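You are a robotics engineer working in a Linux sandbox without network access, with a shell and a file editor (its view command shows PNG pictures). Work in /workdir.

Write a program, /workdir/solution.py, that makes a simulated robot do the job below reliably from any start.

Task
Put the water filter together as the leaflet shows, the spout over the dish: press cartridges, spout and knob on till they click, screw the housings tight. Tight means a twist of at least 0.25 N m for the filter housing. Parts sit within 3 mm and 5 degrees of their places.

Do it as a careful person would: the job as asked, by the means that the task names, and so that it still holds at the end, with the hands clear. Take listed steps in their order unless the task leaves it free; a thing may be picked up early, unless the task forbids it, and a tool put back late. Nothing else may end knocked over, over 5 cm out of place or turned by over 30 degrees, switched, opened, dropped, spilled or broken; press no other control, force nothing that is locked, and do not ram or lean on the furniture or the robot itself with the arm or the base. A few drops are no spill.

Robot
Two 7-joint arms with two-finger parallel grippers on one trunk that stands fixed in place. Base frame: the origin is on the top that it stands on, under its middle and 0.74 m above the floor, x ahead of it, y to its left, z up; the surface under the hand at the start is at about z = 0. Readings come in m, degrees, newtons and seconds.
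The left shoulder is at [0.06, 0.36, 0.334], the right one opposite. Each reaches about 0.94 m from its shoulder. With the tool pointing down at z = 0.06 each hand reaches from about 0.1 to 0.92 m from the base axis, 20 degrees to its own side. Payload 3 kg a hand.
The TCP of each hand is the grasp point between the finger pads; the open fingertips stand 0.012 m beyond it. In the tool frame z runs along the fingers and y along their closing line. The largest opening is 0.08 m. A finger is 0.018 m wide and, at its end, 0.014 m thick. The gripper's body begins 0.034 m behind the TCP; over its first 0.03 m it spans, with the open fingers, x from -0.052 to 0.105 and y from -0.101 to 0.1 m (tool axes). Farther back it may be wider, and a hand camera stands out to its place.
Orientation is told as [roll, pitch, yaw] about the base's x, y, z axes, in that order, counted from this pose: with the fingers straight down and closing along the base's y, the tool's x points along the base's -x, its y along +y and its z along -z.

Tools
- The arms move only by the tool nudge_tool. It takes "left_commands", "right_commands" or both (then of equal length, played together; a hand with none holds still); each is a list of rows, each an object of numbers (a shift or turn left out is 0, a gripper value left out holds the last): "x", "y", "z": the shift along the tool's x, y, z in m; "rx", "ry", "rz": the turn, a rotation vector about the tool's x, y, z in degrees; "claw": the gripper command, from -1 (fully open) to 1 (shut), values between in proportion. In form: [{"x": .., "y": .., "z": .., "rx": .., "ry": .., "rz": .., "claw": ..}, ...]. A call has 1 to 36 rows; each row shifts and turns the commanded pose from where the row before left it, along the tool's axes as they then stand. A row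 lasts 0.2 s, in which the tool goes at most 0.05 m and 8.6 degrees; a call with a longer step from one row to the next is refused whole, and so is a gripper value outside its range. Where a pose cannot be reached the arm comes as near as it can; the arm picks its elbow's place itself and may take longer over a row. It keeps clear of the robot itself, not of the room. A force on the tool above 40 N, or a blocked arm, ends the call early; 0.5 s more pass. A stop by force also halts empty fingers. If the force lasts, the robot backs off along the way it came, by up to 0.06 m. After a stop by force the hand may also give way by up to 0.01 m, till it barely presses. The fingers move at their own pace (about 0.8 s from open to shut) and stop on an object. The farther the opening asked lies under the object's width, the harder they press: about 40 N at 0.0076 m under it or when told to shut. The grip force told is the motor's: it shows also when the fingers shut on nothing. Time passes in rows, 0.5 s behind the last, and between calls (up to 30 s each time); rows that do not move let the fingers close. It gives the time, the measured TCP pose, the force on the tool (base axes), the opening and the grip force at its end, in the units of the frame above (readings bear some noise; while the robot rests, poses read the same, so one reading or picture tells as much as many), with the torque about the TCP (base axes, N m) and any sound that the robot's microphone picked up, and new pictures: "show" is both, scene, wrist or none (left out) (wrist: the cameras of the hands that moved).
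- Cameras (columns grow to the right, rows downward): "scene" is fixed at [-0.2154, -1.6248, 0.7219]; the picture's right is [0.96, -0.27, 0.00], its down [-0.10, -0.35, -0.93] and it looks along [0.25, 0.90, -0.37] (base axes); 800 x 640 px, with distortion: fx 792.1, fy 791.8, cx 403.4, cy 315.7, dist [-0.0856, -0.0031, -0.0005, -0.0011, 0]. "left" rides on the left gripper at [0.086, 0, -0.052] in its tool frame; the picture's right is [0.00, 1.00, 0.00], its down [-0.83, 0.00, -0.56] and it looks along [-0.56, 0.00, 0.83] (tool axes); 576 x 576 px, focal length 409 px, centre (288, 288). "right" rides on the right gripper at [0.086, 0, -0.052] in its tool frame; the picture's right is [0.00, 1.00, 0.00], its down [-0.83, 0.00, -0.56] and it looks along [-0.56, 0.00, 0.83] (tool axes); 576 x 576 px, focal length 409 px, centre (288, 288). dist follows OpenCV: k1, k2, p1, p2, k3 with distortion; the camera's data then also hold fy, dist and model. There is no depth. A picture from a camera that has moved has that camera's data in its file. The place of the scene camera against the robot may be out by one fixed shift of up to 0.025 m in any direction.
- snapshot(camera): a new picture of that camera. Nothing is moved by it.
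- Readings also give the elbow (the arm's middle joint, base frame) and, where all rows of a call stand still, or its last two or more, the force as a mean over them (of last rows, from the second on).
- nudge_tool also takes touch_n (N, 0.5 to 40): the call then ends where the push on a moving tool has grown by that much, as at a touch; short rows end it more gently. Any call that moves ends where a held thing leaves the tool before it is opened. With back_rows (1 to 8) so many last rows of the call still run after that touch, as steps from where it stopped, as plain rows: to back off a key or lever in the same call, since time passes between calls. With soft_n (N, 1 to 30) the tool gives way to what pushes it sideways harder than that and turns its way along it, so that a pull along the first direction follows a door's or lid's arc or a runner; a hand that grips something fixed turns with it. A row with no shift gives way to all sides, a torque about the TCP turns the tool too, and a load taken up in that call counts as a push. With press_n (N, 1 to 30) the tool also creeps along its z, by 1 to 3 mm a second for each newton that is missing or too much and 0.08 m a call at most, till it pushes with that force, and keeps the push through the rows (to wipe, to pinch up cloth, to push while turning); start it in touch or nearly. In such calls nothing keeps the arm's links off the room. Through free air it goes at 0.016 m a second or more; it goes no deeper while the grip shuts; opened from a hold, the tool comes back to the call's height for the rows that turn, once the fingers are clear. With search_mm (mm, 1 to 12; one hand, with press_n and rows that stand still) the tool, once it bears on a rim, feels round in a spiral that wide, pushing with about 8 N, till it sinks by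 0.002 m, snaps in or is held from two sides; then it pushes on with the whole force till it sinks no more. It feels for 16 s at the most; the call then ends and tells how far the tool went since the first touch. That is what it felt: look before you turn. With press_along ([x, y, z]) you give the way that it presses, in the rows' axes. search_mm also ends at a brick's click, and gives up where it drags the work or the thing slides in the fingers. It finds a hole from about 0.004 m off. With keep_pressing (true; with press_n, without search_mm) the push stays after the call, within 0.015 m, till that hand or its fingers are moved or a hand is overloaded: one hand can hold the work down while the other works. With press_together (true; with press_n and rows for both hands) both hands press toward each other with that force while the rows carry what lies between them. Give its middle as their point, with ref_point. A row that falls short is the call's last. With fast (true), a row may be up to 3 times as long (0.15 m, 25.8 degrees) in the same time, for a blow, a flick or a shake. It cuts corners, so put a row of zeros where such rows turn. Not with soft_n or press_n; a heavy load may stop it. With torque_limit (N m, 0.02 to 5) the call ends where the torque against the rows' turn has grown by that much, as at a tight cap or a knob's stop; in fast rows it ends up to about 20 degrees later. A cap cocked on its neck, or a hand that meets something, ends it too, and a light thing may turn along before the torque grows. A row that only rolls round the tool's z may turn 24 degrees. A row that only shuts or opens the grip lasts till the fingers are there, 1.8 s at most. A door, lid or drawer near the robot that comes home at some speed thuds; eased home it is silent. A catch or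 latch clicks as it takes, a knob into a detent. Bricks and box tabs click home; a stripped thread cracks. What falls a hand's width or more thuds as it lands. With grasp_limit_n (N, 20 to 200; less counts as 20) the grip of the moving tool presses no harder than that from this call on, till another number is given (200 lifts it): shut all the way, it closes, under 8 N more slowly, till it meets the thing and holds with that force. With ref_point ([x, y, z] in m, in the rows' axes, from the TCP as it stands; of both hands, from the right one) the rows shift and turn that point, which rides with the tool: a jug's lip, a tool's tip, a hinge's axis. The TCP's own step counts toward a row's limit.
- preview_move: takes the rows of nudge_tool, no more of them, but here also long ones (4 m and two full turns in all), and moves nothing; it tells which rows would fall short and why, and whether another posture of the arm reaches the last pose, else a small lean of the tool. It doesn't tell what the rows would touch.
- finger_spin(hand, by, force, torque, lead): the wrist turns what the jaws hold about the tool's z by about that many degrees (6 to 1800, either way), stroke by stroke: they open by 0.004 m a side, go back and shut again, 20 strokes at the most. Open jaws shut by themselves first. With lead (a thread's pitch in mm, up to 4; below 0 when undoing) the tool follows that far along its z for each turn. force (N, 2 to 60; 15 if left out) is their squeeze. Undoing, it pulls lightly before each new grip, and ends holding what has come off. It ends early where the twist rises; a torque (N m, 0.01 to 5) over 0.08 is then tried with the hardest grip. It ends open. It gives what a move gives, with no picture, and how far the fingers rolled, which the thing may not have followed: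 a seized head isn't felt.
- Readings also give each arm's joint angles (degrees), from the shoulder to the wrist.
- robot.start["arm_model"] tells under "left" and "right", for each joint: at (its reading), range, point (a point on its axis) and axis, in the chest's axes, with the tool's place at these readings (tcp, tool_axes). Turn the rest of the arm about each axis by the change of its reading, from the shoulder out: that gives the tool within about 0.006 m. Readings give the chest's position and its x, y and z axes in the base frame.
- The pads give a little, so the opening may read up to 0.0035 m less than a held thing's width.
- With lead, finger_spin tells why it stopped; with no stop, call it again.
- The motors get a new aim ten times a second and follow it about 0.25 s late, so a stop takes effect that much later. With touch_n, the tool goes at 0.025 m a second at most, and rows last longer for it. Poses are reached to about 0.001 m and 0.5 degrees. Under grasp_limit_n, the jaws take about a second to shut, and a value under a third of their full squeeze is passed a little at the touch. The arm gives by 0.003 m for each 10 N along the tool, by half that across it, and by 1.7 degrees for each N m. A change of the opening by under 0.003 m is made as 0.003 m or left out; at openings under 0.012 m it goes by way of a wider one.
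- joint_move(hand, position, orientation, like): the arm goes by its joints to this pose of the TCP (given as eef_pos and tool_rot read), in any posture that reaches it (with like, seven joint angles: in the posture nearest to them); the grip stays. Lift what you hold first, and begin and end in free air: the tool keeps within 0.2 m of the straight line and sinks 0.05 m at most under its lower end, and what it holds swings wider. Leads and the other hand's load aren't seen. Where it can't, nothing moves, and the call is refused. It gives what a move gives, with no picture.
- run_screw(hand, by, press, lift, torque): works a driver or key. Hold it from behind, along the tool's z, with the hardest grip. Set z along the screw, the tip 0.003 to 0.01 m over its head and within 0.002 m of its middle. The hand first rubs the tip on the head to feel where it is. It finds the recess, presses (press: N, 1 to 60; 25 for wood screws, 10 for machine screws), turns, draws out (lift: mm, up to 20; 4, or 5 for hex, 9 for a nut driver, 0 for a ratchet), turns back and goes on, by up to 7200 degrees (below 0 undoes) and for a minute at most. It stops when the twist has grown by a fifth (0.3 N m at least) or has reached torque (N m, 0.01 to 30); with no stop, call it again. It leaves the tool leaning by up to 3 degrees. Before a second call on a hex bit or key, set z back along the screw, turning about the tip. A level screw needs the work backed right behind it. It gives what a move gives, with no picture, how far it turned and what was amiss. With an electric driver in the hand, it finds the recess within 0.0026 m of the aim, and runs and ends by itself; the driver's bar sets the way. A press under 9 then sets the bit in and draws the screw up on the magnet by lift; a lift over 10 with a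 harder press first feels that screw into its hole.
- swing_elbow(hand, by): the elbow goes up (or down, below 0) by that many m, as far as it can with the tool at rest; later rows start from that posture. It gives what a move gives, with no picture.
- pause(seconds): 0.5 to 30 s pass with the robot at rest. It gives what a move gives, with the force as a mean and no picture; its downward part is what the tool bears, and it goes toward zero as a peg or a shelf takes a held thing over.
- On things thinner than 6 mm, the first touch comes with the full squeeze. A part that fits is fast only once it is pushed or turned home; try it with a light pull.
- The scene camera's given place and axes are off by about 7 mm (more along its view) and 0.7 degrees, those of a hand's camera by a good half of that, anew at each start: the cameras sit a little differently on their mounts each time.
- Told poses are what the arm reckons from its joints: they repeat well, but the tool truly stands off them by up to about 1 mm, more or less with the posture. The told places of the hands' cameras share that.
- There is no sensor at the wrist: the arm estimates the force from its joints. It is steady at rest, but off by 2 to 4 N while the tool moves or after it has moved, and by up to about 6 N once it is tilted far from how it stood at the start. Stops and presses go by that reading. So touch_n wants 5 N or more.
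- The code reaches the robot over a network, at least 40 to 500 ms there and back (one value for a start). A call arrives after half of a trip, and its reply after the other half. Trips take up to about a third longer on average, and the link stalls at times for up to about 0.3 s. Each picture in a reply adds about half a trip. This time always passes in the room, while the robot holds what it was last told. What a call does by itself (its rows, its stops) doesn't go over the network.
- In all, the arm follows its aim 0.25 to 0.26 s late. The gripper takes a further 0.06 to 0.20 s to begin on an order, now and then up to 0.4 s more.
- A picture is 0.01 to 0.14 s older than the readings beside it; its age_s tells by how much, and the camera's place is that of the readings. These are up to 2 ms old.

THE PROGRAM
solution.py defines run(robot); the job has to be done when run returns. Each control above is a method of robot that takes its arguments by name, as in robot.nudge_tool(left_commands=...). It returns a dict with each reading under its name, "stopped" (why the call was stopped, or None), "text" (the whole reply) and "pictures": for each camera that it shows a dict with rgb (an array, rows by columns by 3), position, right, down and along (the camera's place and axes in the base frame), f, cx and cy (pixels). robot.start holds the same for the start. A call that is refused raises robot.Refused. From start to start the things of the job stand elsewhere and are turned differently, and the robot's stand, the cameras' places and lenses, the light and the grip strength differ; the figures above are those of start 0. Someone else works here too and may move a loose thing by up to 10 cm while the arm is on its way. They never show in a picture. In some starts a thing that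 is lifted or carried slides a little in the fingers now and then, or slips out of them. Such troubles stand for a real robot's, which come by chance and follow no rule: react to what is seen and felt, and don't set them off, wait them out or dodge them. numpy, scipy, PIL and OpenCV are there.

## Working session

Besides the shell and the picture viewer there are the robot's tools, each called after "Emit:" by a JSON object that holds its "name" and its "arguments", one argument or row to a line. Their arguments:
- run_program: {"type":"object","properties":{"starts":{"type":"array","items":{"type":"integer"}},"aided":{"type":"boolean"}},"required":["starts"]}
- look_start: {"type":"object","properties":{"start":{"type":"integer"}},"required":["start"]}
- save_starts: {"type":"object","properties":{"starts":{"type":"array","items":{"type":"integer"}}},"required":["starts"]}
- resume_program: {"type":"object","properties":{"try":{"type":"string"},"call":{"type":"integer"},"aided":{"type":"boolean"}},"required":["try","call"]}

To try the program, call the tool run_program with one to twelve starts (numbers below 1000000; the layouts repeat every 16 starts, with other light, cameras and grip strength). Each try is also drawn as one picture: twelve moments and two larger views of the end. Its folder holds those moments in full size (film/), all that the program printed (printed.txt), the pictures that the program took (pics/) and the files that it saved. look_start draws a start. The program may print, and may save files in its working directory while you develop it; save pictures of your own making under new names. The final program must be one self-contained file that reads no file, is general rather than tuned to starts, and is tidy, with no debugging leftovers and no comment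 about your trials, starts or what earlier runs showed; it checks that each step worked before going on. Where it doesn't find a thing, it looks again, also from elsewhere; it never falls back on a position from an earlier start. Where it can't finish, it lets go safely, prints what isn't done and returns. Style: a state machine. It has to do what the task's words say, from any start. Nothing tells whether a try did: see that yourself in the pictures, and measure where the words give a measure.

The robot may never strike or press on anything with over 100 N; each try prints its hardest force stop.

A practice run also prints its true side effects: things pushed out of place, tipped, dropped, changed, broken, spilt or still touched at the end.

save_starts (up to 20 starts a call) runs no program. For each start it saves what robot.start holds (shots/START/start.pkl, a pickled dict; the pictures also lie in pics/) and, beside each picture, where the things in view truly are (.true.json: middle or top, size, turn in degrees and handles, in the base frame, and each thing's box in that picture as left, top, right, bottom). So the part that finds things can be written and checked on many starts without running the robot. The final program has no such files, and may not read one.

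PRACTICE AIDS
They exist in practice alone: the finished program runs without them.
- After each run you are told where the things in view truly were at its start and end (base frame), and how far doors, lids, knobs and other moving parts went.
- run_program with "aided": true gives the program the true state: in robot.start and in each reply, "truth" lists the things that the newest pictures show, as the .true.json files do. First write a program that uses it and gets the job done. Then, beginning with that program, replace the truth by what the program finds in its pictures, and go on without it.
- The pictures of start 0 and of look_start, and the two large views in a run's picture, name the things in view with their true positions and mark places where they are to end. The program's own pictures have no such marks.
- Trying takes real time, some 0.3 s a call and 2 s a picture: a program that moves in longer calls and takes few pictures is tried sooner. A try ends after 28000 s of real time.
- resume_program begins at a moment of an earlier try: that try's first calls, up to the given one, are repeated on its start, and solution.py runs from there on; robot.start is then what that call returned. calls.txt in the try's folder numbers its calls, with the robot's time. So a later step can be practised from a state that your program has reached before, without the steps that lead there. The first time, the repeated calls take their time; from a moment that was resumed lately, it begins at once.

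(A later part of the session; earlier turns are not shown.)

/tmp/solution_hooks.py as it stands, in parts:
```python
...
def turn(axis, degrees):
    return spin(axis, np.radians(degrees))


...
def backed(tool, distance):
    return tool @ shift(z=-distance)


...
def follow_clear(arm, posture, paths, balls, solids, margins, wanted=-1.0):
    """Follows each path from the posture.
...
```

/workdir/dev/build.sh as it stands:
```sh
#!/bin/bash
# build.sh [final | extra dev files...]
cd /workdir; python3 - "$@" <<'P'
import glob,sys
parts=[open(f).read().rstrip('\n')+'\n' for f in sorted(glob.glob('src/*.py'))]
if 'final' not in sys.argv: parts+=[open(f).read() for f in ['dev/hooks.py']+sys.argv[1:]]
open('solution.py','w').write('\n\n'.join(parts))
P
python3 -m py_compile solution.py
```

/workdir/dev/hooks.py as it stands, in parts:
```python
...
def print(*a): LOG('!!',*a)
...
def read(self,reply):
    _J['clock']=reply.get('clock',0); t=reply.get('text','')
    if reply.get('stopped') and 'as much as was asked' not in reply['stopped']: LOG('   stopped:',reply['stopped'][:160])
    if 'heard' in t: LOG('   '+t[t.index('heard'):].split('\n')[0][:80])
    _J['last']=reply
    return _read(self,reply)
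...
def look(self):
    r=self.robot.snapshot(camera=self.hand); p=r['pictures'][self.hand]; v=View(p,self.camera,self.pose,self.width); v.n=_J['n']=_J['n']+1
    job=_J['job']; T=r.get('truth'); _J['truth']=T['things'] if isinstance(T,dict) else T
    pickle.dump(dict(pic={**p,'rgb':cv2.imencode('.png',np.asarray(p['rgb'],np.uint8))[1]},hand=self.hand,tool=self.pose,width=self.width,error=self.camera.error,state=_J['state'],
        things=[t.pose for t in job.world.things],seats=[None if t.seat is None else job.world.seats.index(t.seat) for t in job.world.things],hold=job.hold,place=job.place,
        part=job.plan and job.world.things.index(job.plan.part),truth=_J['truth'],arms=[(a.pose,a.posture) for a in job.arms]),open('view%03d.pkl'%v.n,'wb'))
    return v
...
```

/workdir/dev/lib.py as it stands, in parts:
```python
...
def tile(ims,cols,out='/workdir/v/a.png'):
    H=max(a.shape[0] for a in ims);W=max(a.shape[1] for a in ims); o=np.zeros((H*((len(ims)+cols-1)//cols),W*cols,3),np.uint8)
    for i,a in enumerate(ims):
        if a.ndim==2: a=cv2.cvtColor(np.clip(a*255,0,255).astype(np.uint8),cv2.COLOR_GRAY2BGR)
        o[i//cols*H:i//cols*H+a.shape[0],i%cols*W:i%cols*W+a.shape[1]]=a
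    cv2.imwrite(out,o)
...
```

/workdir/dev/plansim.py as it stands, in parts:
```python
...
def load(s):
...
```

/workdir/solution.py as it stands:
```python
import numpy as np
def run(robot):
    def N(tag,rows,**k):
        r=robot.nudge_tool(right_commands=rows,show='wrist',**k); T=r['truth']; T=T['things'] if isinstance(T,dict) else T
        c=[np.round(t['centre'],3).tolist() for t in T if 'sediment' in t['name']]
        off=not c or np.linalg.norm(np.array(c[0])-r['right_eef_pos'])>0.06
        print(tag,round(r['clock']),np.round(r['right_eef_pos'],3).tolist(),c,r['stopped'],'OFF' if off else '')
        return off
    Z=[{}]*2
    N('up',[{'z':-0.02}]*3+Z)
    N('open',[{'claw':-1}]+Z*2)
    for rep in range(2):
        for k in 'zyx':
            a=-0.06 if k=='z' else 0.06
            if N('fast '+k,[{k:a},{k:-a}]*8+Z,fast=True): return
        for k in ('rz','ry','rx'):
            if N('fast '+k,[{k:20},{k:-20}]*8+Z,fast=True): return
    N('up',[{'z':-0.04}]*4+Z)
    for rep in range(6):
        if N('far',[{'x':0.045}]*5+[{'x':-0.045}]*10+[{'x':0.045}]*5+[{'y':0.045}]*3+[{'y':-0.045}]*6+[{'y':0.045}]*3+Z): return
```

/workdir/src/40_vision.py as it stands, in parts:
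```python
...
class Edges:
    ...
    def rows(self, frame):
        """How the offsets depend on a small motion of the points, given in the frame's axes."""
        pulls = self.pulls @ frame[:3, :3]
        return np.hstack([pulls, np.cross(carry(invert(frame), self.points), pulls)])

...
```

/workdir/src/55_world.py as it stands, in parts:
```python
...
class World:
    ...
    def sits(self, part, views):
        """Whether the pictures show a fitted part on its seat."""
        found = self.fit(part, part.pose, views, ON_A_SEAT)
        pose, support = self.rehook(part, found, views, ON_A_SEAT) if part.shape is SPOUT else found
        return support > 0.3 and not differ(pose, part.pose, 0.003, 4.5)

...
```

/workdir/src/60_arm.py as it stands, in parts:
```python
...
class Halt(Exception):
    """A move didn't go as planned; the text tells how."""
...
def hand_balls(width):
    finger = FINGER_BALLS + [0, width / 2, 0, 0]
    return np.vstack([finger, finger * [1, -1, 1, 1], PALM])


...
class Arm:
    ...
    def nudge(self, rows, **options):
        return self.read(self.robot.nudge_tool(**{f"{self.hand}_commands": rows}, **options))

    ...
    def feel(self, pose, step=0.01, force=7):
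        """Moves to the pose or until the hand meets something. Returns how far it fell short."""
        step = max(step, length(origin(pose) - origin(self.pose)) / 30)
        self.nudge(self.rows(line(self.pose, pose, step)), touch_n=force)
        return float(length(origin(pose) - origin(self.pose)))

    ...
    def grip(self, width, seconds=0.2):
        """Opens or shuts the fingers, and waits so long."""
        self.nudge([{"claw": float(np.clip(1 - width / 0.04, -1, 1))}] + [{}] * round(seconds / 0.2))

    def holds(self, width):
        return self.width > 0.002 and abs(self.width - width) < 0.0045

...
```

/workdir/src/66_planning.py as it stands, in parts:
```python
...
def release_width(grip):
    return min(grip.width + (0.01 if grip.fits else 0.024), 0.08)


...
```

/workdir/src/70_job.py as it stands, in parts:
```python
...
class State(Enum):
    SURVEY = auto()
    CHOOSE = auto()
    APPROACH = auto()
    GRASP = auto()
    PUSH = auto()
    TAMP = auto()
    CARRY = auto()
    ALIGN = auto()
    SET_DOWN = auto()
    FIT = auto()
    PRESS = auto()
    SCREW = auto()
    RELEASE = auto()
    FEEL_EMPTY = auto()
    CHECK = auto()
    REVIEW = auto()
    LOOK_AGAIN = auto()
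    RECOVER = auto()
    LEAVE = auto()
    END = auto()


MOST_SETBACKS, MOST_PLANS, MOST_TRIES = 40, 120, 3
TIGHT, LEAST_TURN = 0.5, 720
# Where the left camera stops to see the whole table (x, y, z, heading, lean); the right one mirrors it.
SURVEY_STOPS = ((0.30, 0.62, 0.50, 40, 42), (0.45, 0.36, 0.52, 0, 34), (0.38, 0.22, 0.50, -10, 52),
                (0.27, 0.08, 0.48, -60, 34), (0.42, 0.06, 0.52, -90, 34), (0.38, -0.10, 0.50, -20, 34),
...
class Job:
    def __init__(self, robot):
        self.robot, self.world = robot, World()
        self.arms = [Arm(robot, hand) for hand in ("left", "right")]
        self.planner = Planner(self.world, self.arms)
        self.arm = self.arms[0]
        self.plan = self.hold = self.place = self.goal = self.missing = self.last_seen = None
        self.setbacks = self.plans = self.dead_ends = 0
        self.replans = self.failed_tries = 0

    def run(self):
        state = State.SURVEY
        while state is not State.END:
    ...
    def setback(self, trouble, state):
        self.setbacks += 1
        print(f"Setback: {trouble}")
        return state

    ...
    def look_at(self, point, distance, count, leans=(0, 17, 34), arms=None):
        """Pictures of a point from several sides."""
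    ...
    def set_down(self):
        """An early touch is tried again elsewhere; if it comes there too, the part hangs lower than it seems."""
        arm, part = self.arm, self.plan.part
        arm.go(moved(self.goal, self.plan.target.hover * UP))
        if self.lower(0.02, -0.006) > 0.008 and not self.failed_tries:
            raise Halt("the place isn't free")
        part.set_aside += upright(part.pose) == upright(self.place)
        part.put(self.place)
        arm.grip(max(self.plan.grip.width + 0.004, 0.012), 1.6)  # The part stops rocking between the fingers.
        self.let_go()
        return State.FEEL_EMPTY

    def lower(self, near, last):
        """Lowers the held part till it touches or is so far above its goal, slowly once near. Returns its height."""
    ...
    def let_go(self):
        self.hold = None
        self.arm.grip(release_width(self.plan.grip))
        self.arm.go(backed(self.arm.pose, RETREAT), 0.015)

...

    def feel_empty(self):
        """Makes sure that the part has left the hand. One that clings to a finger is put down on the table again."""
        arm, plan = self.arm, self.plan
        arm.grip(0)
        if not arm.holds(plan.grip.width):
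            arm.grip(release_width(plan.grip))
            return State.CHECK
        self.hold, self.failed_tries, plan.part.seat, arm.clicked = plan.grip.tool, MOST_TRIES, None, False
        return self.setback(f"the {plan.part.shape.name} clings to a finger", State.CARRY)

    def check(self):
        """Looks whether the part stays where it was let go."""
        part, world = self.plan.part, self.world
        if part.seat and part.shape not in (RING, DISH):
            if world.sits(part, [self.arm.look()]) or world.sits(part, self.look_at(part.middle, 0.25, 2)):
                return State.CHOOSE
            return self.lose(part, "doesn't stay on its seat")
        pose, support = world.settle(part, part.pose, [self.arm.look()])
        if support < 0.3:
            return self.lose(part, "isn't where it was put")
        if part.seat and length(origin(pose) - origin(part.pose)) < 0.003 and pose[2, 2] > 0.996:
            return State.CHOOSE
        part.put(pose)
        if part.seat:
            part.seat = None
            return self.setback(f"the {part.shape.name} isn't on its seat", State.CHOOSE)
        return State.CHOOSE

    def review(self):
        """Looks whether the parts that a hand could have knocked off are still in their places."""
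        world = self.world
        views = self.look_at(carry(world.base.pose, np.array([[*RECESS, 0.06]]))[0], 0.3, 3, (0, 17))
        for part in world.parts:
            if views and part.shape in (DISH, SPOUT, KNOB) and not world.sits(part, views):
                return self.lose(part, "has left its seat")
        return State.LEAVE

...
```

Emit:
{"name": "resume_program", "arguments": {
  "try": "051_start228",
  "call": 396,
  "aided": true
}}

```text
start 228: the program ran to its end; ended at 906 s after 3 calls; force stops 0; side effects: none; picture: runs/076_start228/film.png
truly, at the start (base frame, m): seal ring middle [0.455, 0.068, 0.004], turned 106.0 degrees; seal ring middle [0.076, -0.098, 0.004], turned -83.0 degrees; drip dish middle [0.197, -0.262, 0.01], turned -144.0 degrees; sediment cartridge middle [0.055, 0.145, 0.017], turned 159.0 degrees; filter housing middle [0.509, 0.282, 0.028], turned -11.0 degrees; carbon cartridge middle [0.368, 0.273, 0.017], turned 86.0 degrees; filter housing middle [0.242, 0.378, 0.028], turned -42.0 degrees; mineral cartridge middle [0.215, 0.109, 0.017], turned -16.0 degrees; filter housing middle [0.254, 0.257, 0.028], turned 151.0 degrees; spout middle [0.071, -0.201, 0.009], turned -19.0 degrees; leaflet middle [0.621, -0.026, 0.133], turned -88.0 degrees
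truly, at the end (base frame, m): seal ring middle [0.367, 0.035, 0.034], turned 108.0 degrees; seal ring middle [0.368, -0.051, 0.034], turned -17.0 degrees; seal ring middle [0.368, 0.121, 0.034], turned 68.0 degrees; drip dish middle [0.197, -0.262, 0.01], turned -144.0 degrees; sediment cartridge middle [0.373, 0.117, 0.085], turned 23.0 degrees; filter housing middle [0.474, 0.453, 0.028], turned -60.0 degrees; carbon cartridge middle [0.714, 0.242, 0.017], turned 5.0 degrees; filter housing middle [0.242, 0.378, 0.028], turned -42.0 degrees; mineral cartridge middle [0.368, -0.05, 0.073], turned 46.0 degrees; filter housing middle [0.254, 0.257, 0.028], turned 151.0 degrees; spout middle [0.071, -0.201, 0.009], turned -19.0 degrees; leaflet middle [0.621, -0.026, 0.133], turned -88.0 degrees
up 898 [0.369, 0.12, 0.182] [[0.37, 0.119, 0.173]] None 
open 901 [0.369, 0.12, 0.182] [[0.373, 0.117, 0.085]] None OFF
fast z 906 [0.37, 0.12, 0.183] [[0.373, 0.117, 0.085]] None OFF
```

```bash
cd /workdir && python3 - <<'P'
s=open('solution.py').read()
s=s.replace("    N('up',[{'z':-0.02}]*3+Z)\n","    N('still',[{}]); N('still',[{}]*3)\n    N('up',[{'z':-0.02}]*3+Z)\n")
open('solution.py','w').write(s)
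P
```

```text
(no output)
```

Emit:
{"name": "resume_program", "arguments": {
  "try": "051_start228",
  "call": 396,
  "aided": true
}}

```text
start 228: the program ran to its end; ended at 909 s after 5 calls; force stops 0; side effects: none; picture: runs/077_start228/film.png
truly, at the start (base frame, m): seal ring middle [0.455, 0.068, 0.004], turned 106.0 degrees; seal ring middle [0.076, -0.098, 0.004], turned -83.0 degrees; drip dish middle [0.197, -0.262, 0.01], turned -144.0 degrees; sediment cartridge middle [0.055, 0.145, 0.017], turned 159.0 degrees; filter housing middle [0.509, 0.282, 0.028], turned -11.0 degrees; carbon cartridge middle [0.368, 0.273, 0.017], turned 86.0 degrees; filter housing middle [0.242, 0.378, 0.028], turned -42.0 degrees; mineral cartridge middle [0.215, 0.109, 0.017], turned -16.0 degrees; filter housing middle [0.254, 0.257, 0.028], turned 151.0 degrees; spout middle [0.071, -0.201, 0.009], turned -19.0 degrees; leaflet middle [0.621, -0.026, 0.133], turned -88.0 degrees
truly, at the end (base frame, m): seal ring middle [0.367, 0.035, 0.034], turned 108.0 degrees; seal ring middle [0.368, -0.051, 0.034], turned -17.0 degrees; seal ring middle [0.368, 0.121, 0.034], turned 68.0 degrees; drip dish middle [0.197, -0.262, 0.01], turned -144.0 degrees; sediment cartridge middle [0.378, 0.117, 0.084], turned 36.0 degrees; filter housing middle [0.474, 0.453, 0.028], turned -60.0 degrees; carbon cartridge middle [0.714, 0.242, 0.017], turned 5.0 degrees; filter housing middle [0.242, 0.378, 0.028], turned -42.0 degrees; mineral cartridge middle [0.368, -0.05, 0.073], turned 46.0 degrees; filter housing middle [0.254, 0.257, 0.028], turned 151.0 degrees; spout middle [0.071, -0.201, 0.009], turned -19.0 degrees; leaflet middle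 [0.621, -0.026, 0.133], turned -88.0 degrees
still 898 [0.369, 0.12, 0.122] [[0.37, 0.119, 0.113]] None 
still 899 [0.369, 0.12, 0.122] [[0.37, 0.119, 0.113]] None 
up 901 [0.369, 0.12, 0.182] [[0.37, 0.119, 0.173]] None 
open 904 [0.369, 0.12, 0.182] [[0.378, 0.117, 0.084]] None OFF
fast z 908 [0.369, 0.12, 0.183] [[0.378, 0.117, 0.084]] None OFF
```

```bash
cd /workdir && sed -i "/N('still'/d" solution.py
```

```text
(no output)
```

Emit:
{"name": "resume_program", "arguments": {
  "try": "051_start228",
  "call": 397,
  "aided": true
}}

```text
start 228: the program ran to its end; ended at 944 s after 11 calls; force stops 0; side effects: none; picture: runs/078_start228/film.png
truly, at the start (base frame, m): seal ring middle [0.455, 0.068, 0.004], turned 106.0 degrees; seal ring middle [0.076, -0.098, 0.004], turned -83.0 degrees; drip dish middle [0.197, -0.262, 0.01], turned -144.0 degrees; sediment cartridge middle [0.055, 0.145, 0.017], turned 159.0 degrees; filter housing middle [0.509, 0.282, 0.028], turned -11.0 degrees; carbon cartridge middle [0.368, 0.273, 0.017], turned 86.0 degrees; filter housing middle [0.242, 0.378, 0.028], turned -42.0 degrees; mineral cartridge middle [0.215, 0.109, 0.017], turned -16.0 degrees; filter housing middle [0.254, 0.257, 0.028], turned 151.0 degrees; spout middle [0.071, -0.201, 0.009], turned -19.0 degrees; leaflet middle [0.621, -0.026, 0.133], turned -88.0 degrees
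truly, at the end (base frame, m): seal ring middle [0.367, 0.035, 0.034], turned 108.0 degrees; seal ring middle [0.368, -0.051, 0.034], turned -17.0 degrees; seal ring middle [0.368, 0.121, 0.034], turned 68.0 degrees; drip dish middle [0.197, -0.262, 0.01], turned -144.0 degrees; sediment cartridge middle [0.23, 0.118, 0.018], turned -157.0 degrees; filter housing middle [0.474, 0.453, 0.028], turned -60.0 degrees; carbon cartridge middle [0.714, 0.242, 0.017], turned 5.0 degrees; filter housing middle [0.242, 0.378, 0.028], turned -42.0 degrees; mineral cartridge middle [0.368, -0.05, 0.073], turned 46.0 degrees; filter housing middle [0.254, 0.257, 0.028], turned 151.0 degrees; spout middle [0.071, -0.201, 0.009], turned -19.0 degrees; leaflet middle [0.621, -0.026, 0.133], turned -88.0 degrees
up 899 [0.37, 0.12, 0.182] [[0.37, 0.119, 0.154]] None 
open 902 [0.37, 0.12, 0.182] [[0.347, 0.125, 0.154]] None 
fast z 906 [0.369, 0.12, 0.183] [[0.347, 0.126, 0.155]] None 
fast y 911 [0.369, 0.12, 0.182] [[0.347, 0.125, 0.154]] None 
fast x 915 [0.369, 0.12, 0.182] [[0.347, 0.126, 0.154]] None 
fast rz 920 [0.369, 0.12, 0.182] [[0.347, 0.126, 0.154]] None 
fast ry 925 [0.369, 0.12, 0.182] [[0.347, 0.126, 0.155]] None 
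fast rx 930 [0.369, 0.12, 0.182] [[0.347, 0.126, 0.154]] None 
fast z 935 [0.37, 0.12, 0.182] [[0.347, 0.126, 0.154]] None 
fast y 939 [0.369, 0.12, 0.182] [[0.346, 0.126, 0.154]] None 
fast x 944 [0.369, 0.119, 0.182] [[0.27, 0.146, 0.035]] None OFF
```

```bash
cd /workdir && cat > dev/x_shake.py <<'P'
import numpy as np
from scipy.spatial.transform import Rotation
def run(robot):
    last=[robot.start]
    def N(tag,rows,**k):
        r=last[0]=robot.nudge_tool(right_commands=rows,show='wrist',**k); T=r['truth']; T=T['things'] if isinstance(T,dict) else T
        c=[np.round(t['centre'],3).tolist() for t in T if 'sediment' in t['name']]
        off=not c or abs(c[0][2]-r['right_eef_pos'][2]+0.028)>0.008
        if off or tag!='s' or r['stopped']: print(tag,round(r['clock']),np.round(r['right_eef_pos'],3).tolist(),c,r['stopped'],'OFF' if off else '')
        return off
    def to(p,n):
        R=Rotation.from_euler('xyz',last[0]['right_tool_rot'],degrees=True).as_matrix()@np.diag([-1,1,-1])
        d=R.T@(np.array(p)-last[0]['right_eef_pos'])/n
        N('to',[dict(zip('xyz',d.tolist()))]*n+Z)
    Z=[{}]*2
    to([0.369,0.12,0.16],2); to([0.24,0.05,0.16],6); to([0.24,0.05,0.09],4)
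    N('open',[{'claw':1-0.057/0.04}]+Z*2)
    for rep in range(20):
        if N('s',PATTERN,**OPT): return
    print('still on',last[0]['clock'])
P
(cat dev/x_shake.py; echo "PATTERN=[{'y':0.03},{'y':-0.03}]*17+[{}]*2; OPT={'fast':True}") > solution.py
```

```text
(no output)
```

Emit:
{"name": "resume_program", "arguments": {
  "try": "051_start228",
  "call": 397,
  "aided": true
}}

```text
start 228: the program ran to its end; ended at 1070 s after 24 calls; force stops 0; side effects: wf sediment is still touched; picture: runs/079_start228/film.png
truly, at the start (base frame, m): seal ring middle [0.455, 0.068, 0.004], turned 106.0 degrees; seal ring middle [0.076, -0.098, 0.004], turned -83.0 degrees; drip dish middle [0.197, -0.262, 0.01], turned -144.0 degrees; sediment cartridge middle [0.055, 0.145, 0.017], turned 159.0 degrees; filter housing middle [0.509, 0.282, 0.028], turned -11.0 degrees; carbon cartridge middle [0.368, 0.273, 0.017], turned 86.0 degrees; filter housing middle [0.242, 0.378, 0.028], turned -42.0 degrees; mineral cartridge middle [0.215, 0.109, 0.017], turned -16.0 degrees; filter housing middle [0.254, 0.257, 0.028], turned 151.0 degrees; spout middle [0.071, -0.201, 0.009], turned -19.0 degrees; leaflet middle [0.621, -0.026, 0.133], turned -88.0 degrees
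truly, at the end (base frame, m): seal ring middle [0.367, 0.035, 0.034], turned 108.0 degrees; seal ring middle [0.368, -0.051, 0.034], turned -17.0 degrees; seal ring middle [0.368, 0.121, 0.034], turned 68.0 degrees; drip dish middle [0.197, -0.262, 0.01], turned -144.0 degrees; sediment cartridge middle [0.229, 0.054, 0.062], turned 34.0 degrees; filter housing middle [0.474, 0.453, 0.028], turned -60.0 degrees; carbon cartridge middle [0.714, 0.242, 0.017], turned 5.0 degrees; filter housing middle [0.242, 0.378, 0.028], turned -42.0 degrees; mineral cartridge middle [0.368, -0.05, 0.073], turned 46.0 degrees; filter housing middle [0.254, 0.257, 0.028], turned 151.0 degrees; spout middle [0.071, -0.201, 0.009], turned -19.0 degrees; tap knob middle [0.259, -0.062, 0.013], turned 118.0 degrees; leaflet middle [0.621, -0.026, 0.133], turned -88.0 degrees
to 899 [0.368, 0.12, 0.16] [[0.369, 0.119, 0.133]] None 
to 901 [0.24, 0.05, 0.16] [[0.241, 0.05, 0.132]] None 
to 904 [0.24, 0.05, 0.09] [[0.24, 0.049, 0.062]] None 
open 906 [0.24, 0.05, 0.09] [[0.228, 0.052, 0.062]] None 
still on 1070.0
```

```bash
cd /workdir && (sed 's/range(20)/range(10)/' dev/x_shake.py; echo "PATTERN=[{'x':0.06},{'x':-0.06}]*17+[{}]*2; OPT={'fast':True}") > solution.py
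```

```text
(no output)
```

Emit:
{"name": "resume_program", "arguments": {
  "try": "051_start228",
  "call": 397,
  "aided": true
}}

```text
start 228: the program ran to its end; ended at 988 s after 14 calls; force stops 0; side effects: wf sediment is still touched; picture: runs/080_start228/film.png
truly, at the start (base frame, m): seal ring middle [0.455, 0.068, 0.004], turned 106.0 degrees; seal ring middle [0.076, -0.098, 0.004], turned -83.0 degrees; drip dish middle [0.197, -0.262, 0.01], turned -144.0 degrees; sediment cartridge middle [0.055, 0.145, 0.017], turned 159.0 degrees; filter housing middle [0.509, 0.282, 0.028], turned -11.0 degrees; carbon cartridge middle [0.368, 0.273, 0.017], turned 86.0 degrees; filter housing middle [0.242, 0.378, 0.028], turned -42.0 degrees; mineral cartridge middle [0.215, 0.109, 0.017], turned -16.0 degrees; filter housing middle [0.254, 0.257, 0.028], turned 151.0 degrees; spout middle [0.071, -0.201, 0.009], turned -19.0 degrees; leaflet middle [0.621, -0.026, 0.133], turned -88.0 degrees
truly, at the end (base frame, m): seal ring middle [0.367, 0.035, 0.034], turned 108.0 degrees; seal ring middle [0.368, -0.051, 0.034], turned -17.0 degrees; seal ring middle [0.368, 0.121, 0.034], turned 68.0 degrees; drip dish middle [0.197, -0.262, 0.01], turned -144.0 degrees; sediment cartridge middle [0.23, 0.054, 0.063], turned 36.0 degrees; filter housing middle [0.474, 0.453, 0.028], turned -60.0 degrees; carbon cartridge middle [0.714, 0.242, 0.017], turned 5.0 degrees; filter housing middle [0.242, 0.378, 0.028], turned -42.0 degrees; mineral cartridge middle [0.368, -0.05, 0.073], turned 46.0 degrees; filter housing middle [0.254, 0.257, 0.028], turned 151.0 degrees; spout middle [0.071, -0.201, 0.009], turned -19.0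 degrees; tap knob middle [0.259, -0.062, 0.013], turned 118.0 degrees; leaflet middle [0.621, -0.026, 0.133], turned -88.0 degrees
to 899 [0.369, 0.12, 0.16] [[0.37, 0.119, 0.132]] None 
to 901 [0.24, 0.05, 0.16] [[0.24, 0.049, 0.132]] None 
to 904 [0.24, 0.05, 0.09] [[0.24, 0.049, 0.062]] None 
open 906 [0.24, 0.05, 0.09] [[0.229, 0.052, 0.063]] None 
still on 988.0
```

```bash
cd /workdir && (sed 's/range(20)/range(12)/; s/0.05,0.09\]/0.05,0.10]/' dev/x_shake.py; echo "PATTERN=sum(([{k:20},{k:-20},{k:-20},{k:20}]*2+[{}] for k in ('rz','ry','rx')),[])+[{'z':-0.05},{'z':0.05}]*3+[{}]*2; OPT={'fast':True}") > solution.py
```

```text
(no output)
```

Emit:
{"name": "resume_program", "arguments": {
  "try": "051_start228",
  "call": 397,
  "aided": true
}}

```text
start 228: the program ran to its end; ended at 1005 s after 12 calls; force stops 0; side effects: none; picture: runs/081_start228/film.png
truly, at the start (base frame, m): seal ring middle [0.455, 0.068, 0.004], turned 106.0 degrees; seal ring middle [0.076, -0.098, 0.004], turned -83.0 degrees; drip dish middle [0.197, -0.262, 0.01], turned -144.0 degrees; sediment cartridge middle [0.055, 0.145, 0.017], turned 159.0 degrees; filter housing middle [0.509, 0.282, 0.028], turned -11.0 degrees; carbon cartridge middle [0.368, 0.273, 0.017], turned 86.0 degrees; filter housing middle [0.242, 0.378, 0.028], turned -42.0 degrees; mineral cartridge middle [0.215, 0.109, 0.017], turned -16.0 degrees; filter housing middle [0.254, 0.257, 0.028], turned 151.0 degrees; spout middle [0.071, -0.201, 0.009], turned -19.0 degrees; leaflet middle [0.621, -0.026, 0.133], turned -88.0 degrees
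truly, at the end (base frame, m): seal ring middle [0.367, 0.035, 0.034], turned 108.0 degrees; seal ring middle [0.368, -0.051, 0.034], turned -17.0 degrees; seal ring middle [0.368, 0.121, 0.034], turned 68.0 degrees; drip dish middle [0.197, -0.262, 0.01], turned -144.0 degrees; sediment cartridge middle [0.215, 0.054, 0.043], turned 33.0 degrees; filter housing middle [0.474, 0.453, 0.028], turned -60.0 degrees; carbon cartridge middle [0.714, 0.242, 0.017], turned 5.0 degrees; filter housing middle [0.242, 0.378, 0.028], turned -42.0 degrees; mineral cartridge middle [0.368, -0.05, 0.073], turned 46.0 degrees; filter housing middle [0.254, 0.257, 0.028], turned 151.0 degrees; spout middle [0.071, -0.201, 0.009], turned -19.0 degrees; tap knob middle [0.259, -0.062, 0.013], turned 118.0 degrees; leaflet middle [0.621, -0.026, 0.133], turned -88.0 degrees
to 899 [0.368, 0.12, 0.16] [[0.369, 0.119, 0.133]] None 
to 901 [0.24, 0.05, 0.16] [[0.241, 0.05, 0.132]] None 
to 904 [0.24, 0.05, 0.1] [[0.24, 0.049, 0.072]] None 
open 906 [0.24, 0.05, 0.1] [[0.229, 0.052, 0.072]] None 
s 1004 [0.24, 0.05, 0.1] [[0.215, 0.054, 0.043]] None OFF
```

```bash
cd /workdir && python3 - <<'P'
p='src/70_job.py'; s=open(p).read()
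def sub(a,b):
    global s
    assert s.count(a)==1,a; s=s.replace(a,b)
sub('''    FEEL_EMPTY = auto()
''','''    FEEL_EMPTY = auto()
    SHAKE = auto()
''')
i=s.index('    def feel_empty('); j=s.index('    def check(')
s=s[:i]+'''    def feel_empty(self):
        """Makes sure that the part has left the hand. One that clings to a finger is shaken off low over the table."""
        arm, plan = self.arm, self.plan
        arm.grip(0)
        clings, trouble = arm.holds(plan.grip.width), f"the {plan.part.shape.name} clings to a finger"
        if clings and plan.target.seat:
            self.hold, self.failed_tries, plan.part.seat, arm.clicked = plan.grip.tool, MOST_TRIES, None, False
            return self.setback(trouble, State.CARRY)
        arm.grip(release_width(plan.grip))
        return self.setback(trouble, State.SHAKE) if clings else State.CHECK

    def shake(self):
        """Swings the hand to and fro about those of its axes for which there is room."""
        arm = self.arm
        swings = np.stack([arm.pose @ turn(axis, SWING) for axis in range(3)])
        solids = self.planner.solids(self.plan.part)
        _, blocked = follow_clear(arm, arm.posture, swings, hand_balls(arm.width), solids, 0.005)
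        for swing in swings[blocked == 0]:
            reply = arm.nudge(arm.rows(np.tile(swing[1::2], (8, 1, 1))) + [{}, {}], fast=True)
            if reply["stopped"]:
                raise Halt(reply["stopped"])
        return State.FEEL_EMPTY

'''+s[j:]
sub('''TIGHT, LEAST_TURN = 0.5, 720
''','''TIGHT, LEAST_TURN = 0.5, 720
SWING = np.array([10, 20, 10, 0, -10, -20, -10, 0])
''')
open(p,'w').write(s)
P
grep -n "^def turn(" -A6 src/*.py | cut -c1-160; grep -n "    def solids" -A8 src/66_planning.py | cut -c1-160
sed -i "s/^    job.choose=.*/    job.choose=lambda: State.END if part.seat else ch()/" dev/x_cling.py; bash dev/build.sh dev/x_cling.py
```

```text
src/10_geometry.py:26:def turn(axis, degrees):
src/10_geometry.py-27-    return spin(axis, np.radians(degrees))
src/10_geometry.py-28-
src/10_geometry.py-29-
src/10_geometry.py-30-def make_pose(place, rotation):
src/10_geometry.py-31-    pose = shift(*np.moveaxis(np.asarray(place, float), -1, 0))
src/10_geometry.py-32-    pose[..., :3, :3] = rotation
164:    def solids(self, *without):
165-        return self.world.solids(*without) + self.world.bounds()
166-
167-    def note_failure(self, arm, tool):
168-        self.failures.append((arm, tool))
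169-
170-    def bad_luck(self, arm, tools):
171-        """A cost for poses like those that have gone wrong."""
172-        costs = np.zeros(len(tools))
```

Emit:
{"name": "resume_program", "arguments": {
  "try": "051_start228",
  "call": 397,
  "aided": true
}}

```text
start 228: the program ran to its end; ended at 1543 s after 234 calls; force stops 0; side effects: none; picture: runs/082_start228/film.png
truly, at the start (base frame, m): seal ring middle [0.455, 0.068, 0.004], turned 106.0 degrees; seal ring middle [0.076, -0.098, 0.004], turned -83.0 degrees; drip dish middle [0.197, -0.262, 0.01], turned -144.0 degrees; sediment cartridge middle [0.055, 0.145, 0.017], turned 159.0 degrees; filter housing middle [0.509, 0.282, 0.028], turned -11.0 degrees; carbon cartridge middle [0.368, 0.273, 0.017], turned 86.0 degrees; filter housing middle [0.242, 0.378, 0.028], turned -42.0 degrees; mineral cartridge middle [0.215, 0.109, 0.017], turned -16.0 degrees; filter housing middle [0.254, 0.257, 0.028], turned 151.0 degrees; spout middle [0.071, -0.201, 0.009], turned -19.0 degrees; leaflet middle [0.621, -0.026, 0.133], turned -88.0 degrees
truly, at the end (base frame, m): seal ring middle [0.367, 0.035, 0.034], turned 108.0 degrees; seal ring middle [0.368, -0.051, 0.034], turned -17.0 degrees; seal ring middle [0.368, 0.121, 0.034], turned 68.0 degrees; drip dish middle [0.197, -0.262, 0.01], turned -144.0 degrees; sediment cartridge middle [0.369, 0.121, 0.073], turned 69.0 degrees; filter housing middle [0.474, 0.453, 0.028], turned -60.0 degrees; carbon cartridge middle [0.714, 0.242, 0.017], turned 5.0 degrees; filter housing middle [0.242, 0.378, 0.028], turned -42.0 degrees; mineral cartridge middle [0.368, -0.05, 0.073], turned 46.0 degrees; filter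 housing middle [0.254, 0.257, 0.028], turned 151.0 degrees; spout middle [0.071, -0.201, 0.009], turned -19.0 degrees; leaflet middle [0.621, -0.026, 0.133], turned -88.0 degrees
setbacks 6 open 7 1542.4
```

```bash
cd /workdir; cut -c1-150 runs/082_start228/log.txt | grep -v "^   (v\|width" | head -60
```

```text
   v1 fit white d(-0.4 -0.6 1.7) rot[0 0 0] sup 1.00 truth-fit (-0.2 -1.2 -17.0)
   feel off (-0.2 -0.1 2.9)
   press 10 {'search_mm': 4} h 21.1  touch: [0.0007, -0.0005, -0.006]
   press 15  h 21.0 
   press 22  h 20.9 
   heard: snap
   press 30  h 17.4 
   heard: pop
!! Setback: the white cartridge clings to a finger
   v3 fit white d(-1.1 -0.7 5.7) rot[ 0 -3  0] sup 0.63 truth-fit (-0.2 -1.4 -13.2)
   feel off (0.2 -0.0 19.9)
!! Setback: the white cartridge clings to a finger
   v5 check d(0.0 0.0 0.0) turn 0 sup 0.00 truth-fit (-63.0 -60.3 -25.5)
!! Setback: the white cartridge isn't where it was put
LOOK_AGAIN
   hop err 0.0
   hop err 3.0
   hop err 3.0
   hop err 0.0
   hop err 5.0
   hop err 0.0
   hop err 2.0
PLAN 1031s right white cartridge at [0.127 0.001 0.018] grip z55 tilt 105 -> lie
   v10 appro d(-1.5 -0.3 -0.0) turn 0 sup 0.89 truth-fit (1.0 -0.2 -0.9)
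   v11 fit white d(-0.2 -0.1 1.0) rot[0 1 0] sup 0.94 truth-fit (-1.1 -0.3 -0.2)
   feel off (-0.6 0.4 5.9)
   v12 check d(-0.5 0.4 0.0) turn 0 sup 0.88 truth-fit (-0.5 0.3 -0.1)
PLAN 1109s right white cartridge at [ 0.529 -0.379  0.017] grip z69 tilt 60 -> up
   v13 appro d(-1.3 1.2 -0.0) turn 0 sup 0.82 truth-fit (0.8 -0.9 -0.1)
   v14 fit white d(-1.5 -0.5 1.0) rot[ 0 -1  0] sup 0.60 truth-fit (-1.5 -0.5 3.0)
   feel off (0.2 0.4 3.5)
   v15 check d(-0.8 0.2 -0.0) turn 0 sup 0.83 truth-fit (-1.2 -0.6 0.5)
PLAN 1188s right white cartridge at [ 0.469 -0.439  0.042] grip z52 tilt 0 -> seat
   v16 appro d(0.4 0.8 -0.0) turn 0 sup 0.37 truth-fit (-1.6 -1.4 0.5)
   v17 fit white d(0.7 -0.6 -0.3) rot[ 0 -1  0] sup 0.93 truth-fit (-0.1 -0.8 0.0)
   feel off (-0.1 0.7 12.7)
   press 15  h 5.3 
   press 22  h 4.2 
   heard: snap
   press 30  h 0.6 
!! Setback: the white cartridge clings to a finger
   heard: pop
   v19 fit white d(-0.2 -0.7 5.6) rot[ 0 -1  0] sup 0.67 truth-fit (-0.2 -0.4 -36.6)
   feel off (1.5 1.2 13.6)
   v20 check d(2.4 2.5 -0.0) turn 0 sup 0.46 truth-fit (-0.4 -1.8 0.5)
PLAN 1288s right white cartridge at [0.192 0.063 0.042] grip z52 tilt 0 -> seat
   v21 appro d(0.1 -0.2 -0.0) turn 0 sup 0.56 truth-fit (-0.5 -1.6 0.5)
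   v22 fit white d(-0.0 -0.3 -0.1) rot[ 0 -1  0] sup 0.92 truth-fit (0.2 -1.5 0.5)
   feel off (0.2 1.0 12.7)
   press 15  h 5.2 
   press 22  h 3.7 
   heard: snap
   press 30  h 0.5 
!! Setback: the white cartridge clings to a finger
   heard: pop
   v24 fit white d(-0.6 -0.6 5.7) rot[ 0 -2  0] sup 0.63 truth-fit (0.3 0.0 -36.2)
   feel off (0.6 -0.4 15.7)
   v25 check d(0.9 -1.0 0.0) turn 0 sup 0.48 truth-fit (-0.9 -0.3 0.5)
PLAN 1379s right white cartridge at [0.191 0.059 0.043] grip z52 tilt 0 -> seat
   v26 appro d(0.3 1.4 -0.0) turn 0 sup 0.57 truth-fit (-1.2 -1.7 0.5)
```

```bash
cd /workdir && cp keep/src_074/70_job.py src/70_job.py && python3 - <<'P'
p='src/70_job.py'; s=open(p).read()
def sub(a,b):
    global s
    assert s.count(a)==1,a; s=s.replace(a,b)
sub('''    CHECK = auto()
''','''    CHECK = auto()
    TAKE_BACK = auto()
    SHAKE = auto()
''')
sub('''TIGHT, LEAST_TURN = 0.5, 720
''','''TIGHT, LEAST_TURN = 0.5, 720
SWING = np.array([10, 20, 10, 0, -10, -20, -10, 0])
''')
sub('''        self.replans = self.failed_tries = 0

''','''        self.replans = self.failed_tries = 0
        self.clinging = False

''')
sub('''        self.let_go()
        return State.CHECK

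    def lower(''','''        self.let_go()
        return State.SHAKE if self.clinging else State.CHECK

    def lower(''')
sub('''            if world.sits(part, [self.arm.look()]) or world.sits(part, self.look_at(part.middle, 0.25, 2)):
                return State.CHOOSE
''','''            if world.sits(part, [self.arm.look()]):
                return State.CHOOSE
            if self.clings():
                return self.setback(f"the {part.shape.name} clings to a finger", State.TAKE_BACK)
            if world.sits(part, self.look_at(part.middle, 0.25, 2)):
                return State.CHOOSE
''')
sub('''    def review(self):
''','''    def clings(self):
        """Feels, well clear of where the part was let go, whether it has stayed on a finger."""
        arm, grip = self.arm, self.plan.grip
        if arm.feel(backed(self.goal, RETREAT + 0.015)) > 0.008:
            return False
        arm.grip(0)
        self.clinging = arm.holds(grip.width)
        arm.grip(release_width(grip))
        return self.clinging

    def take_back(self):
        """Shuts the fingers on a part that clings to one of them, to bring it to the open table."""
        arm, plan = self.arm, self.plan
        arm.grip(0)
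        self.hold, self.failed_tries, plan.part.seat, arm.clicked = plan.grip.tool, MOST_TRIES, None, False
        return State.CARRY

    def shake(self):
        """Shakes a clinging part off, low over the table, about those of the hand's axes for which there is room."""
        arm, part = self.arm, self.plan.part
        if not self.clings():
            return State.CHECK
        swings = np.stack([arm.pose @ turn(axis, SWING) for axis in range(3)])
        _, blocked = follow_clear(arm, arm.posture, swings, hand_balls(arm.width), self.planner.solids(part), 0.005)
        for swing in swings[blocked == 0]:
            reply = arm.nudge(arm.rows(np.tile(swing[1::2], (8, 1, 1))) + [{}, {}], fast=True)
            if reply["stopped"]:
                raise Halt(reply["stopped"])
        return self.setback(f"the {part.shape.name} has to be shaken off", State.SHAKE)

    def review(self):
''')
open(p,'w').write(s)
P
python3 - <<'P'
import re,glob
# how far is the hand from its goal when a fitted part is first looked at?
import pickle,numpy as np,collections
o=collections.defaultdict(list)
for d in sorted(glob.glob('/workdir/runs/06[05]*')):
    prev=None
    for f in sorted(glob.glob(d+'/view*.pkl')):
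        D=pickle.load(open(f,'rb'))
        if D['state']=='check' and prev and prev['state']=='align' and D['seats'][D['part']] is not None and D['seats'][D['part']] not in(0,1,2,9):
            g=prev['place']@prev['hold']; rel=(np.linalg.inv(g)@D['tool'])[:3,3]*1000
            o[{3:'c',4:'c',5:'c',6:'h',7:'h',8:'h',10:'s',11:'k'}[D['seats'][D['part']]]].append(rel)
        prev=D
for k,v in o.items(): v=np.array(v); print(k,len(v),v.min(0).round(),np.median(v,0).round(),v.max(0).round())
P
bash dev/build.sh dev/x_cling.py
```

```text
c 66 [ -3.  -6. -66.] [ -1.  -0. -47.] [  2.   4. -43.]
h 66 [ -1.  -2. -55.] [  0.   0. -50.] [  2.   1. -48.]
s 22 [ -2.  -2. -55.] [  0.  -0. -46.] [  2.   1. -41.]
k 22 [ -5.  -1. -56.] [ -0.   0. -47.] [ 11.   1. -44.]
```

Emit:
{"name": "resume_program", "arguments": {
  "try": "051_start228",
  "call": 397,
  "aided": true
}}

```text
start 228: the program ran to its end; ended at 1096 s after 84 calls; force stops 0; side effects: none; picture: runs/083_start228/film.png
truly, at the start (base frame, m): seal ring middle [0.455, 0.068, 0.004], turned 106.0 degrees; seal ring middle [0.076, -0.098, 0.004], turned -83.0 degrees; drip dish middle [0.197, -0.262, 0.01], turned -144.0 degrees; sediment cartridge middle [0.055, 0.145, 0.017], turned 159.0 degrees; filter housing middle [0.509, 0.282, 0.028], turned -11.0 degrees; carbon cartridge middle [0.368, 0.273, 0.017], turned 86.0 degrees; filter housing middle [0.242, 0.378, 0.028], turned -42.0 degrees; mineral cartridge middle [0.215, 0.109, 0.017], turned -16.0 degrees; filter housing middle [0.254, 0.257, 0.028], turned 151.0 degrees; spout middle [0.071, -0.201, 0.009], turned -19.0 degrees; leaflet middle [0.621, -0.026, 0.133], turned -88.0 degrees
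truly, at the end (base frame, m): seal ring middle [0.367, 0.035, 0.034], turned 108.0 degrees; seal ring middle [0.368, -0.051, 0.034], turned -17.0 degrees; seal ring middle [0.368, 0.121, 0.034], turned 68.0 degrees; drip dish middle [0.197, -0.262, 0.01], turned -144.0 degrees; sediment cartridge middle [0.368, 0.12, 0.073], turned 45.0 degrees; filter housing middle [0.474, 0.453, 0.028], turned -60.0 degrees; carbon cartridge middle [0.714, 0.242, 0.017], turned 5.0 degrees; filter housing middle [0.242, 0.378, 0.028], turned -42.0 degrees; mineral cartridge middle [0.368, -0.05, 0.073], turned 46.0 degrees; filter housing middle [0.254, 0.257, 0.028], turned 151.0 degrees; spout middle [0.071, -0.201, 0.009], turned -19.0 degrees; leaflet middle [0.621, -0.026, 0.133], turned -88.0 degrees
setbacks 3 open 7 1095.4
```

```bash
cd /workdir; cut -c1-150 runs/083_start228/log.txt | grep -v "^   (v\|hop err" | head -60
```

```text
   v1 fit white d(-0.4 -0.6 1.7) rot[0 0 0] sup 1.00 truth-fit (-0.2 -1.2 -17.0)
   feel off (-0.2 -0.1 2.9)
   stopped: stopped in row 8 (right hand): it sank and bears again, or is held from two sides; the commanded pose is now the measured one
   press 10 {'search_mm': 4} h 21.7  touch: [-0.0014, 0.0018, -0.0055]
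   press 15  h 21.8 
   press 22  h 20.9 
   heard: snap
   press 30  h 17.8 
   heard: pop
   v2 seatfit check white d(-2.1 -3.8 2.3) turn 0.2 s 0.13
   feel off (0.3 0.4 -0.5)
   width 0.0328
!! Setback: the white cartridge clings to a finger
   width 0.0328
   v3 fit white d(-0.9 -0.3 5.3) rot[ 0 -2  0] sup 0.76 truth-fit (-0.7 -1.7 -13.7)
   feel off (0.5 0.5 20.1)
   feel off (0.5 0.3 -0.0)
   width 0.0328
!! Setback: the white cartridge has to be shaken off
   feel off (-0.2 -0.2 0.2)
   width 0.0000
   v5 check d(-3.6 0.1 -0.0) turn 0 sup 0.14 truth-fit (-1.4 31.5 0.5)
!! Setback: the white cartridge isn't where it was put
LOOK_AGAIN
!! hop off 6.0
PLAN 1028s right white cartridge at [0.186 0.092 0.043] grip z52 tilt 0 -> seat
   v10 appro d(-0.3 0.5 -0.0) turn 0 sup 0.65 truth-fit (-0.7 -1.0 -0.1)
   width 0.0328
   v11 fit white d(0.0 -0.3 0.2) rot[ 0 -1  0] sup 0.98 truth-fit (0.3 -1.1 -0.1)
   v11 fit base d(-1.1 0.5 0.1) rot[0 0 0] sup 0.94 
   feel off (-0.5 0.3 13.1)
   press 15  h 5.2 
   heard: snap
   press 22  h 0.4 
   v12 seatfit check white d(-0.6 0.2 0.2) turn 1.4 s 0.76
!! Not done: a black cartridge isn't fitted.
!! Not done: a housing isn't fitted.
!! Not done: a housing isn't fitted.
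!! Not done: a housing isn't fitted.
!! Not done: a dish isn't fitted.
!! Not done: a spout isn't fitted.
!! Not done: a knob isn't fitted.
```

```bash
cd /workdir && bash dev/build.sh final && awk 'length>120' solution.py | wc -l && (python3 -m pyflakes solution.py 2>&1 | head -5); diff solution.py keep/solution_074.py | grep -c '^[<>]'; cp solution.py keep/solution_084.py; rm -rf keep/src_084; cp -r src keep/src_084; tail -3 solution.py
```

```text
0
python3.13: No module named pyflakes
42

def run(robot):
    Job(robot).run()
```

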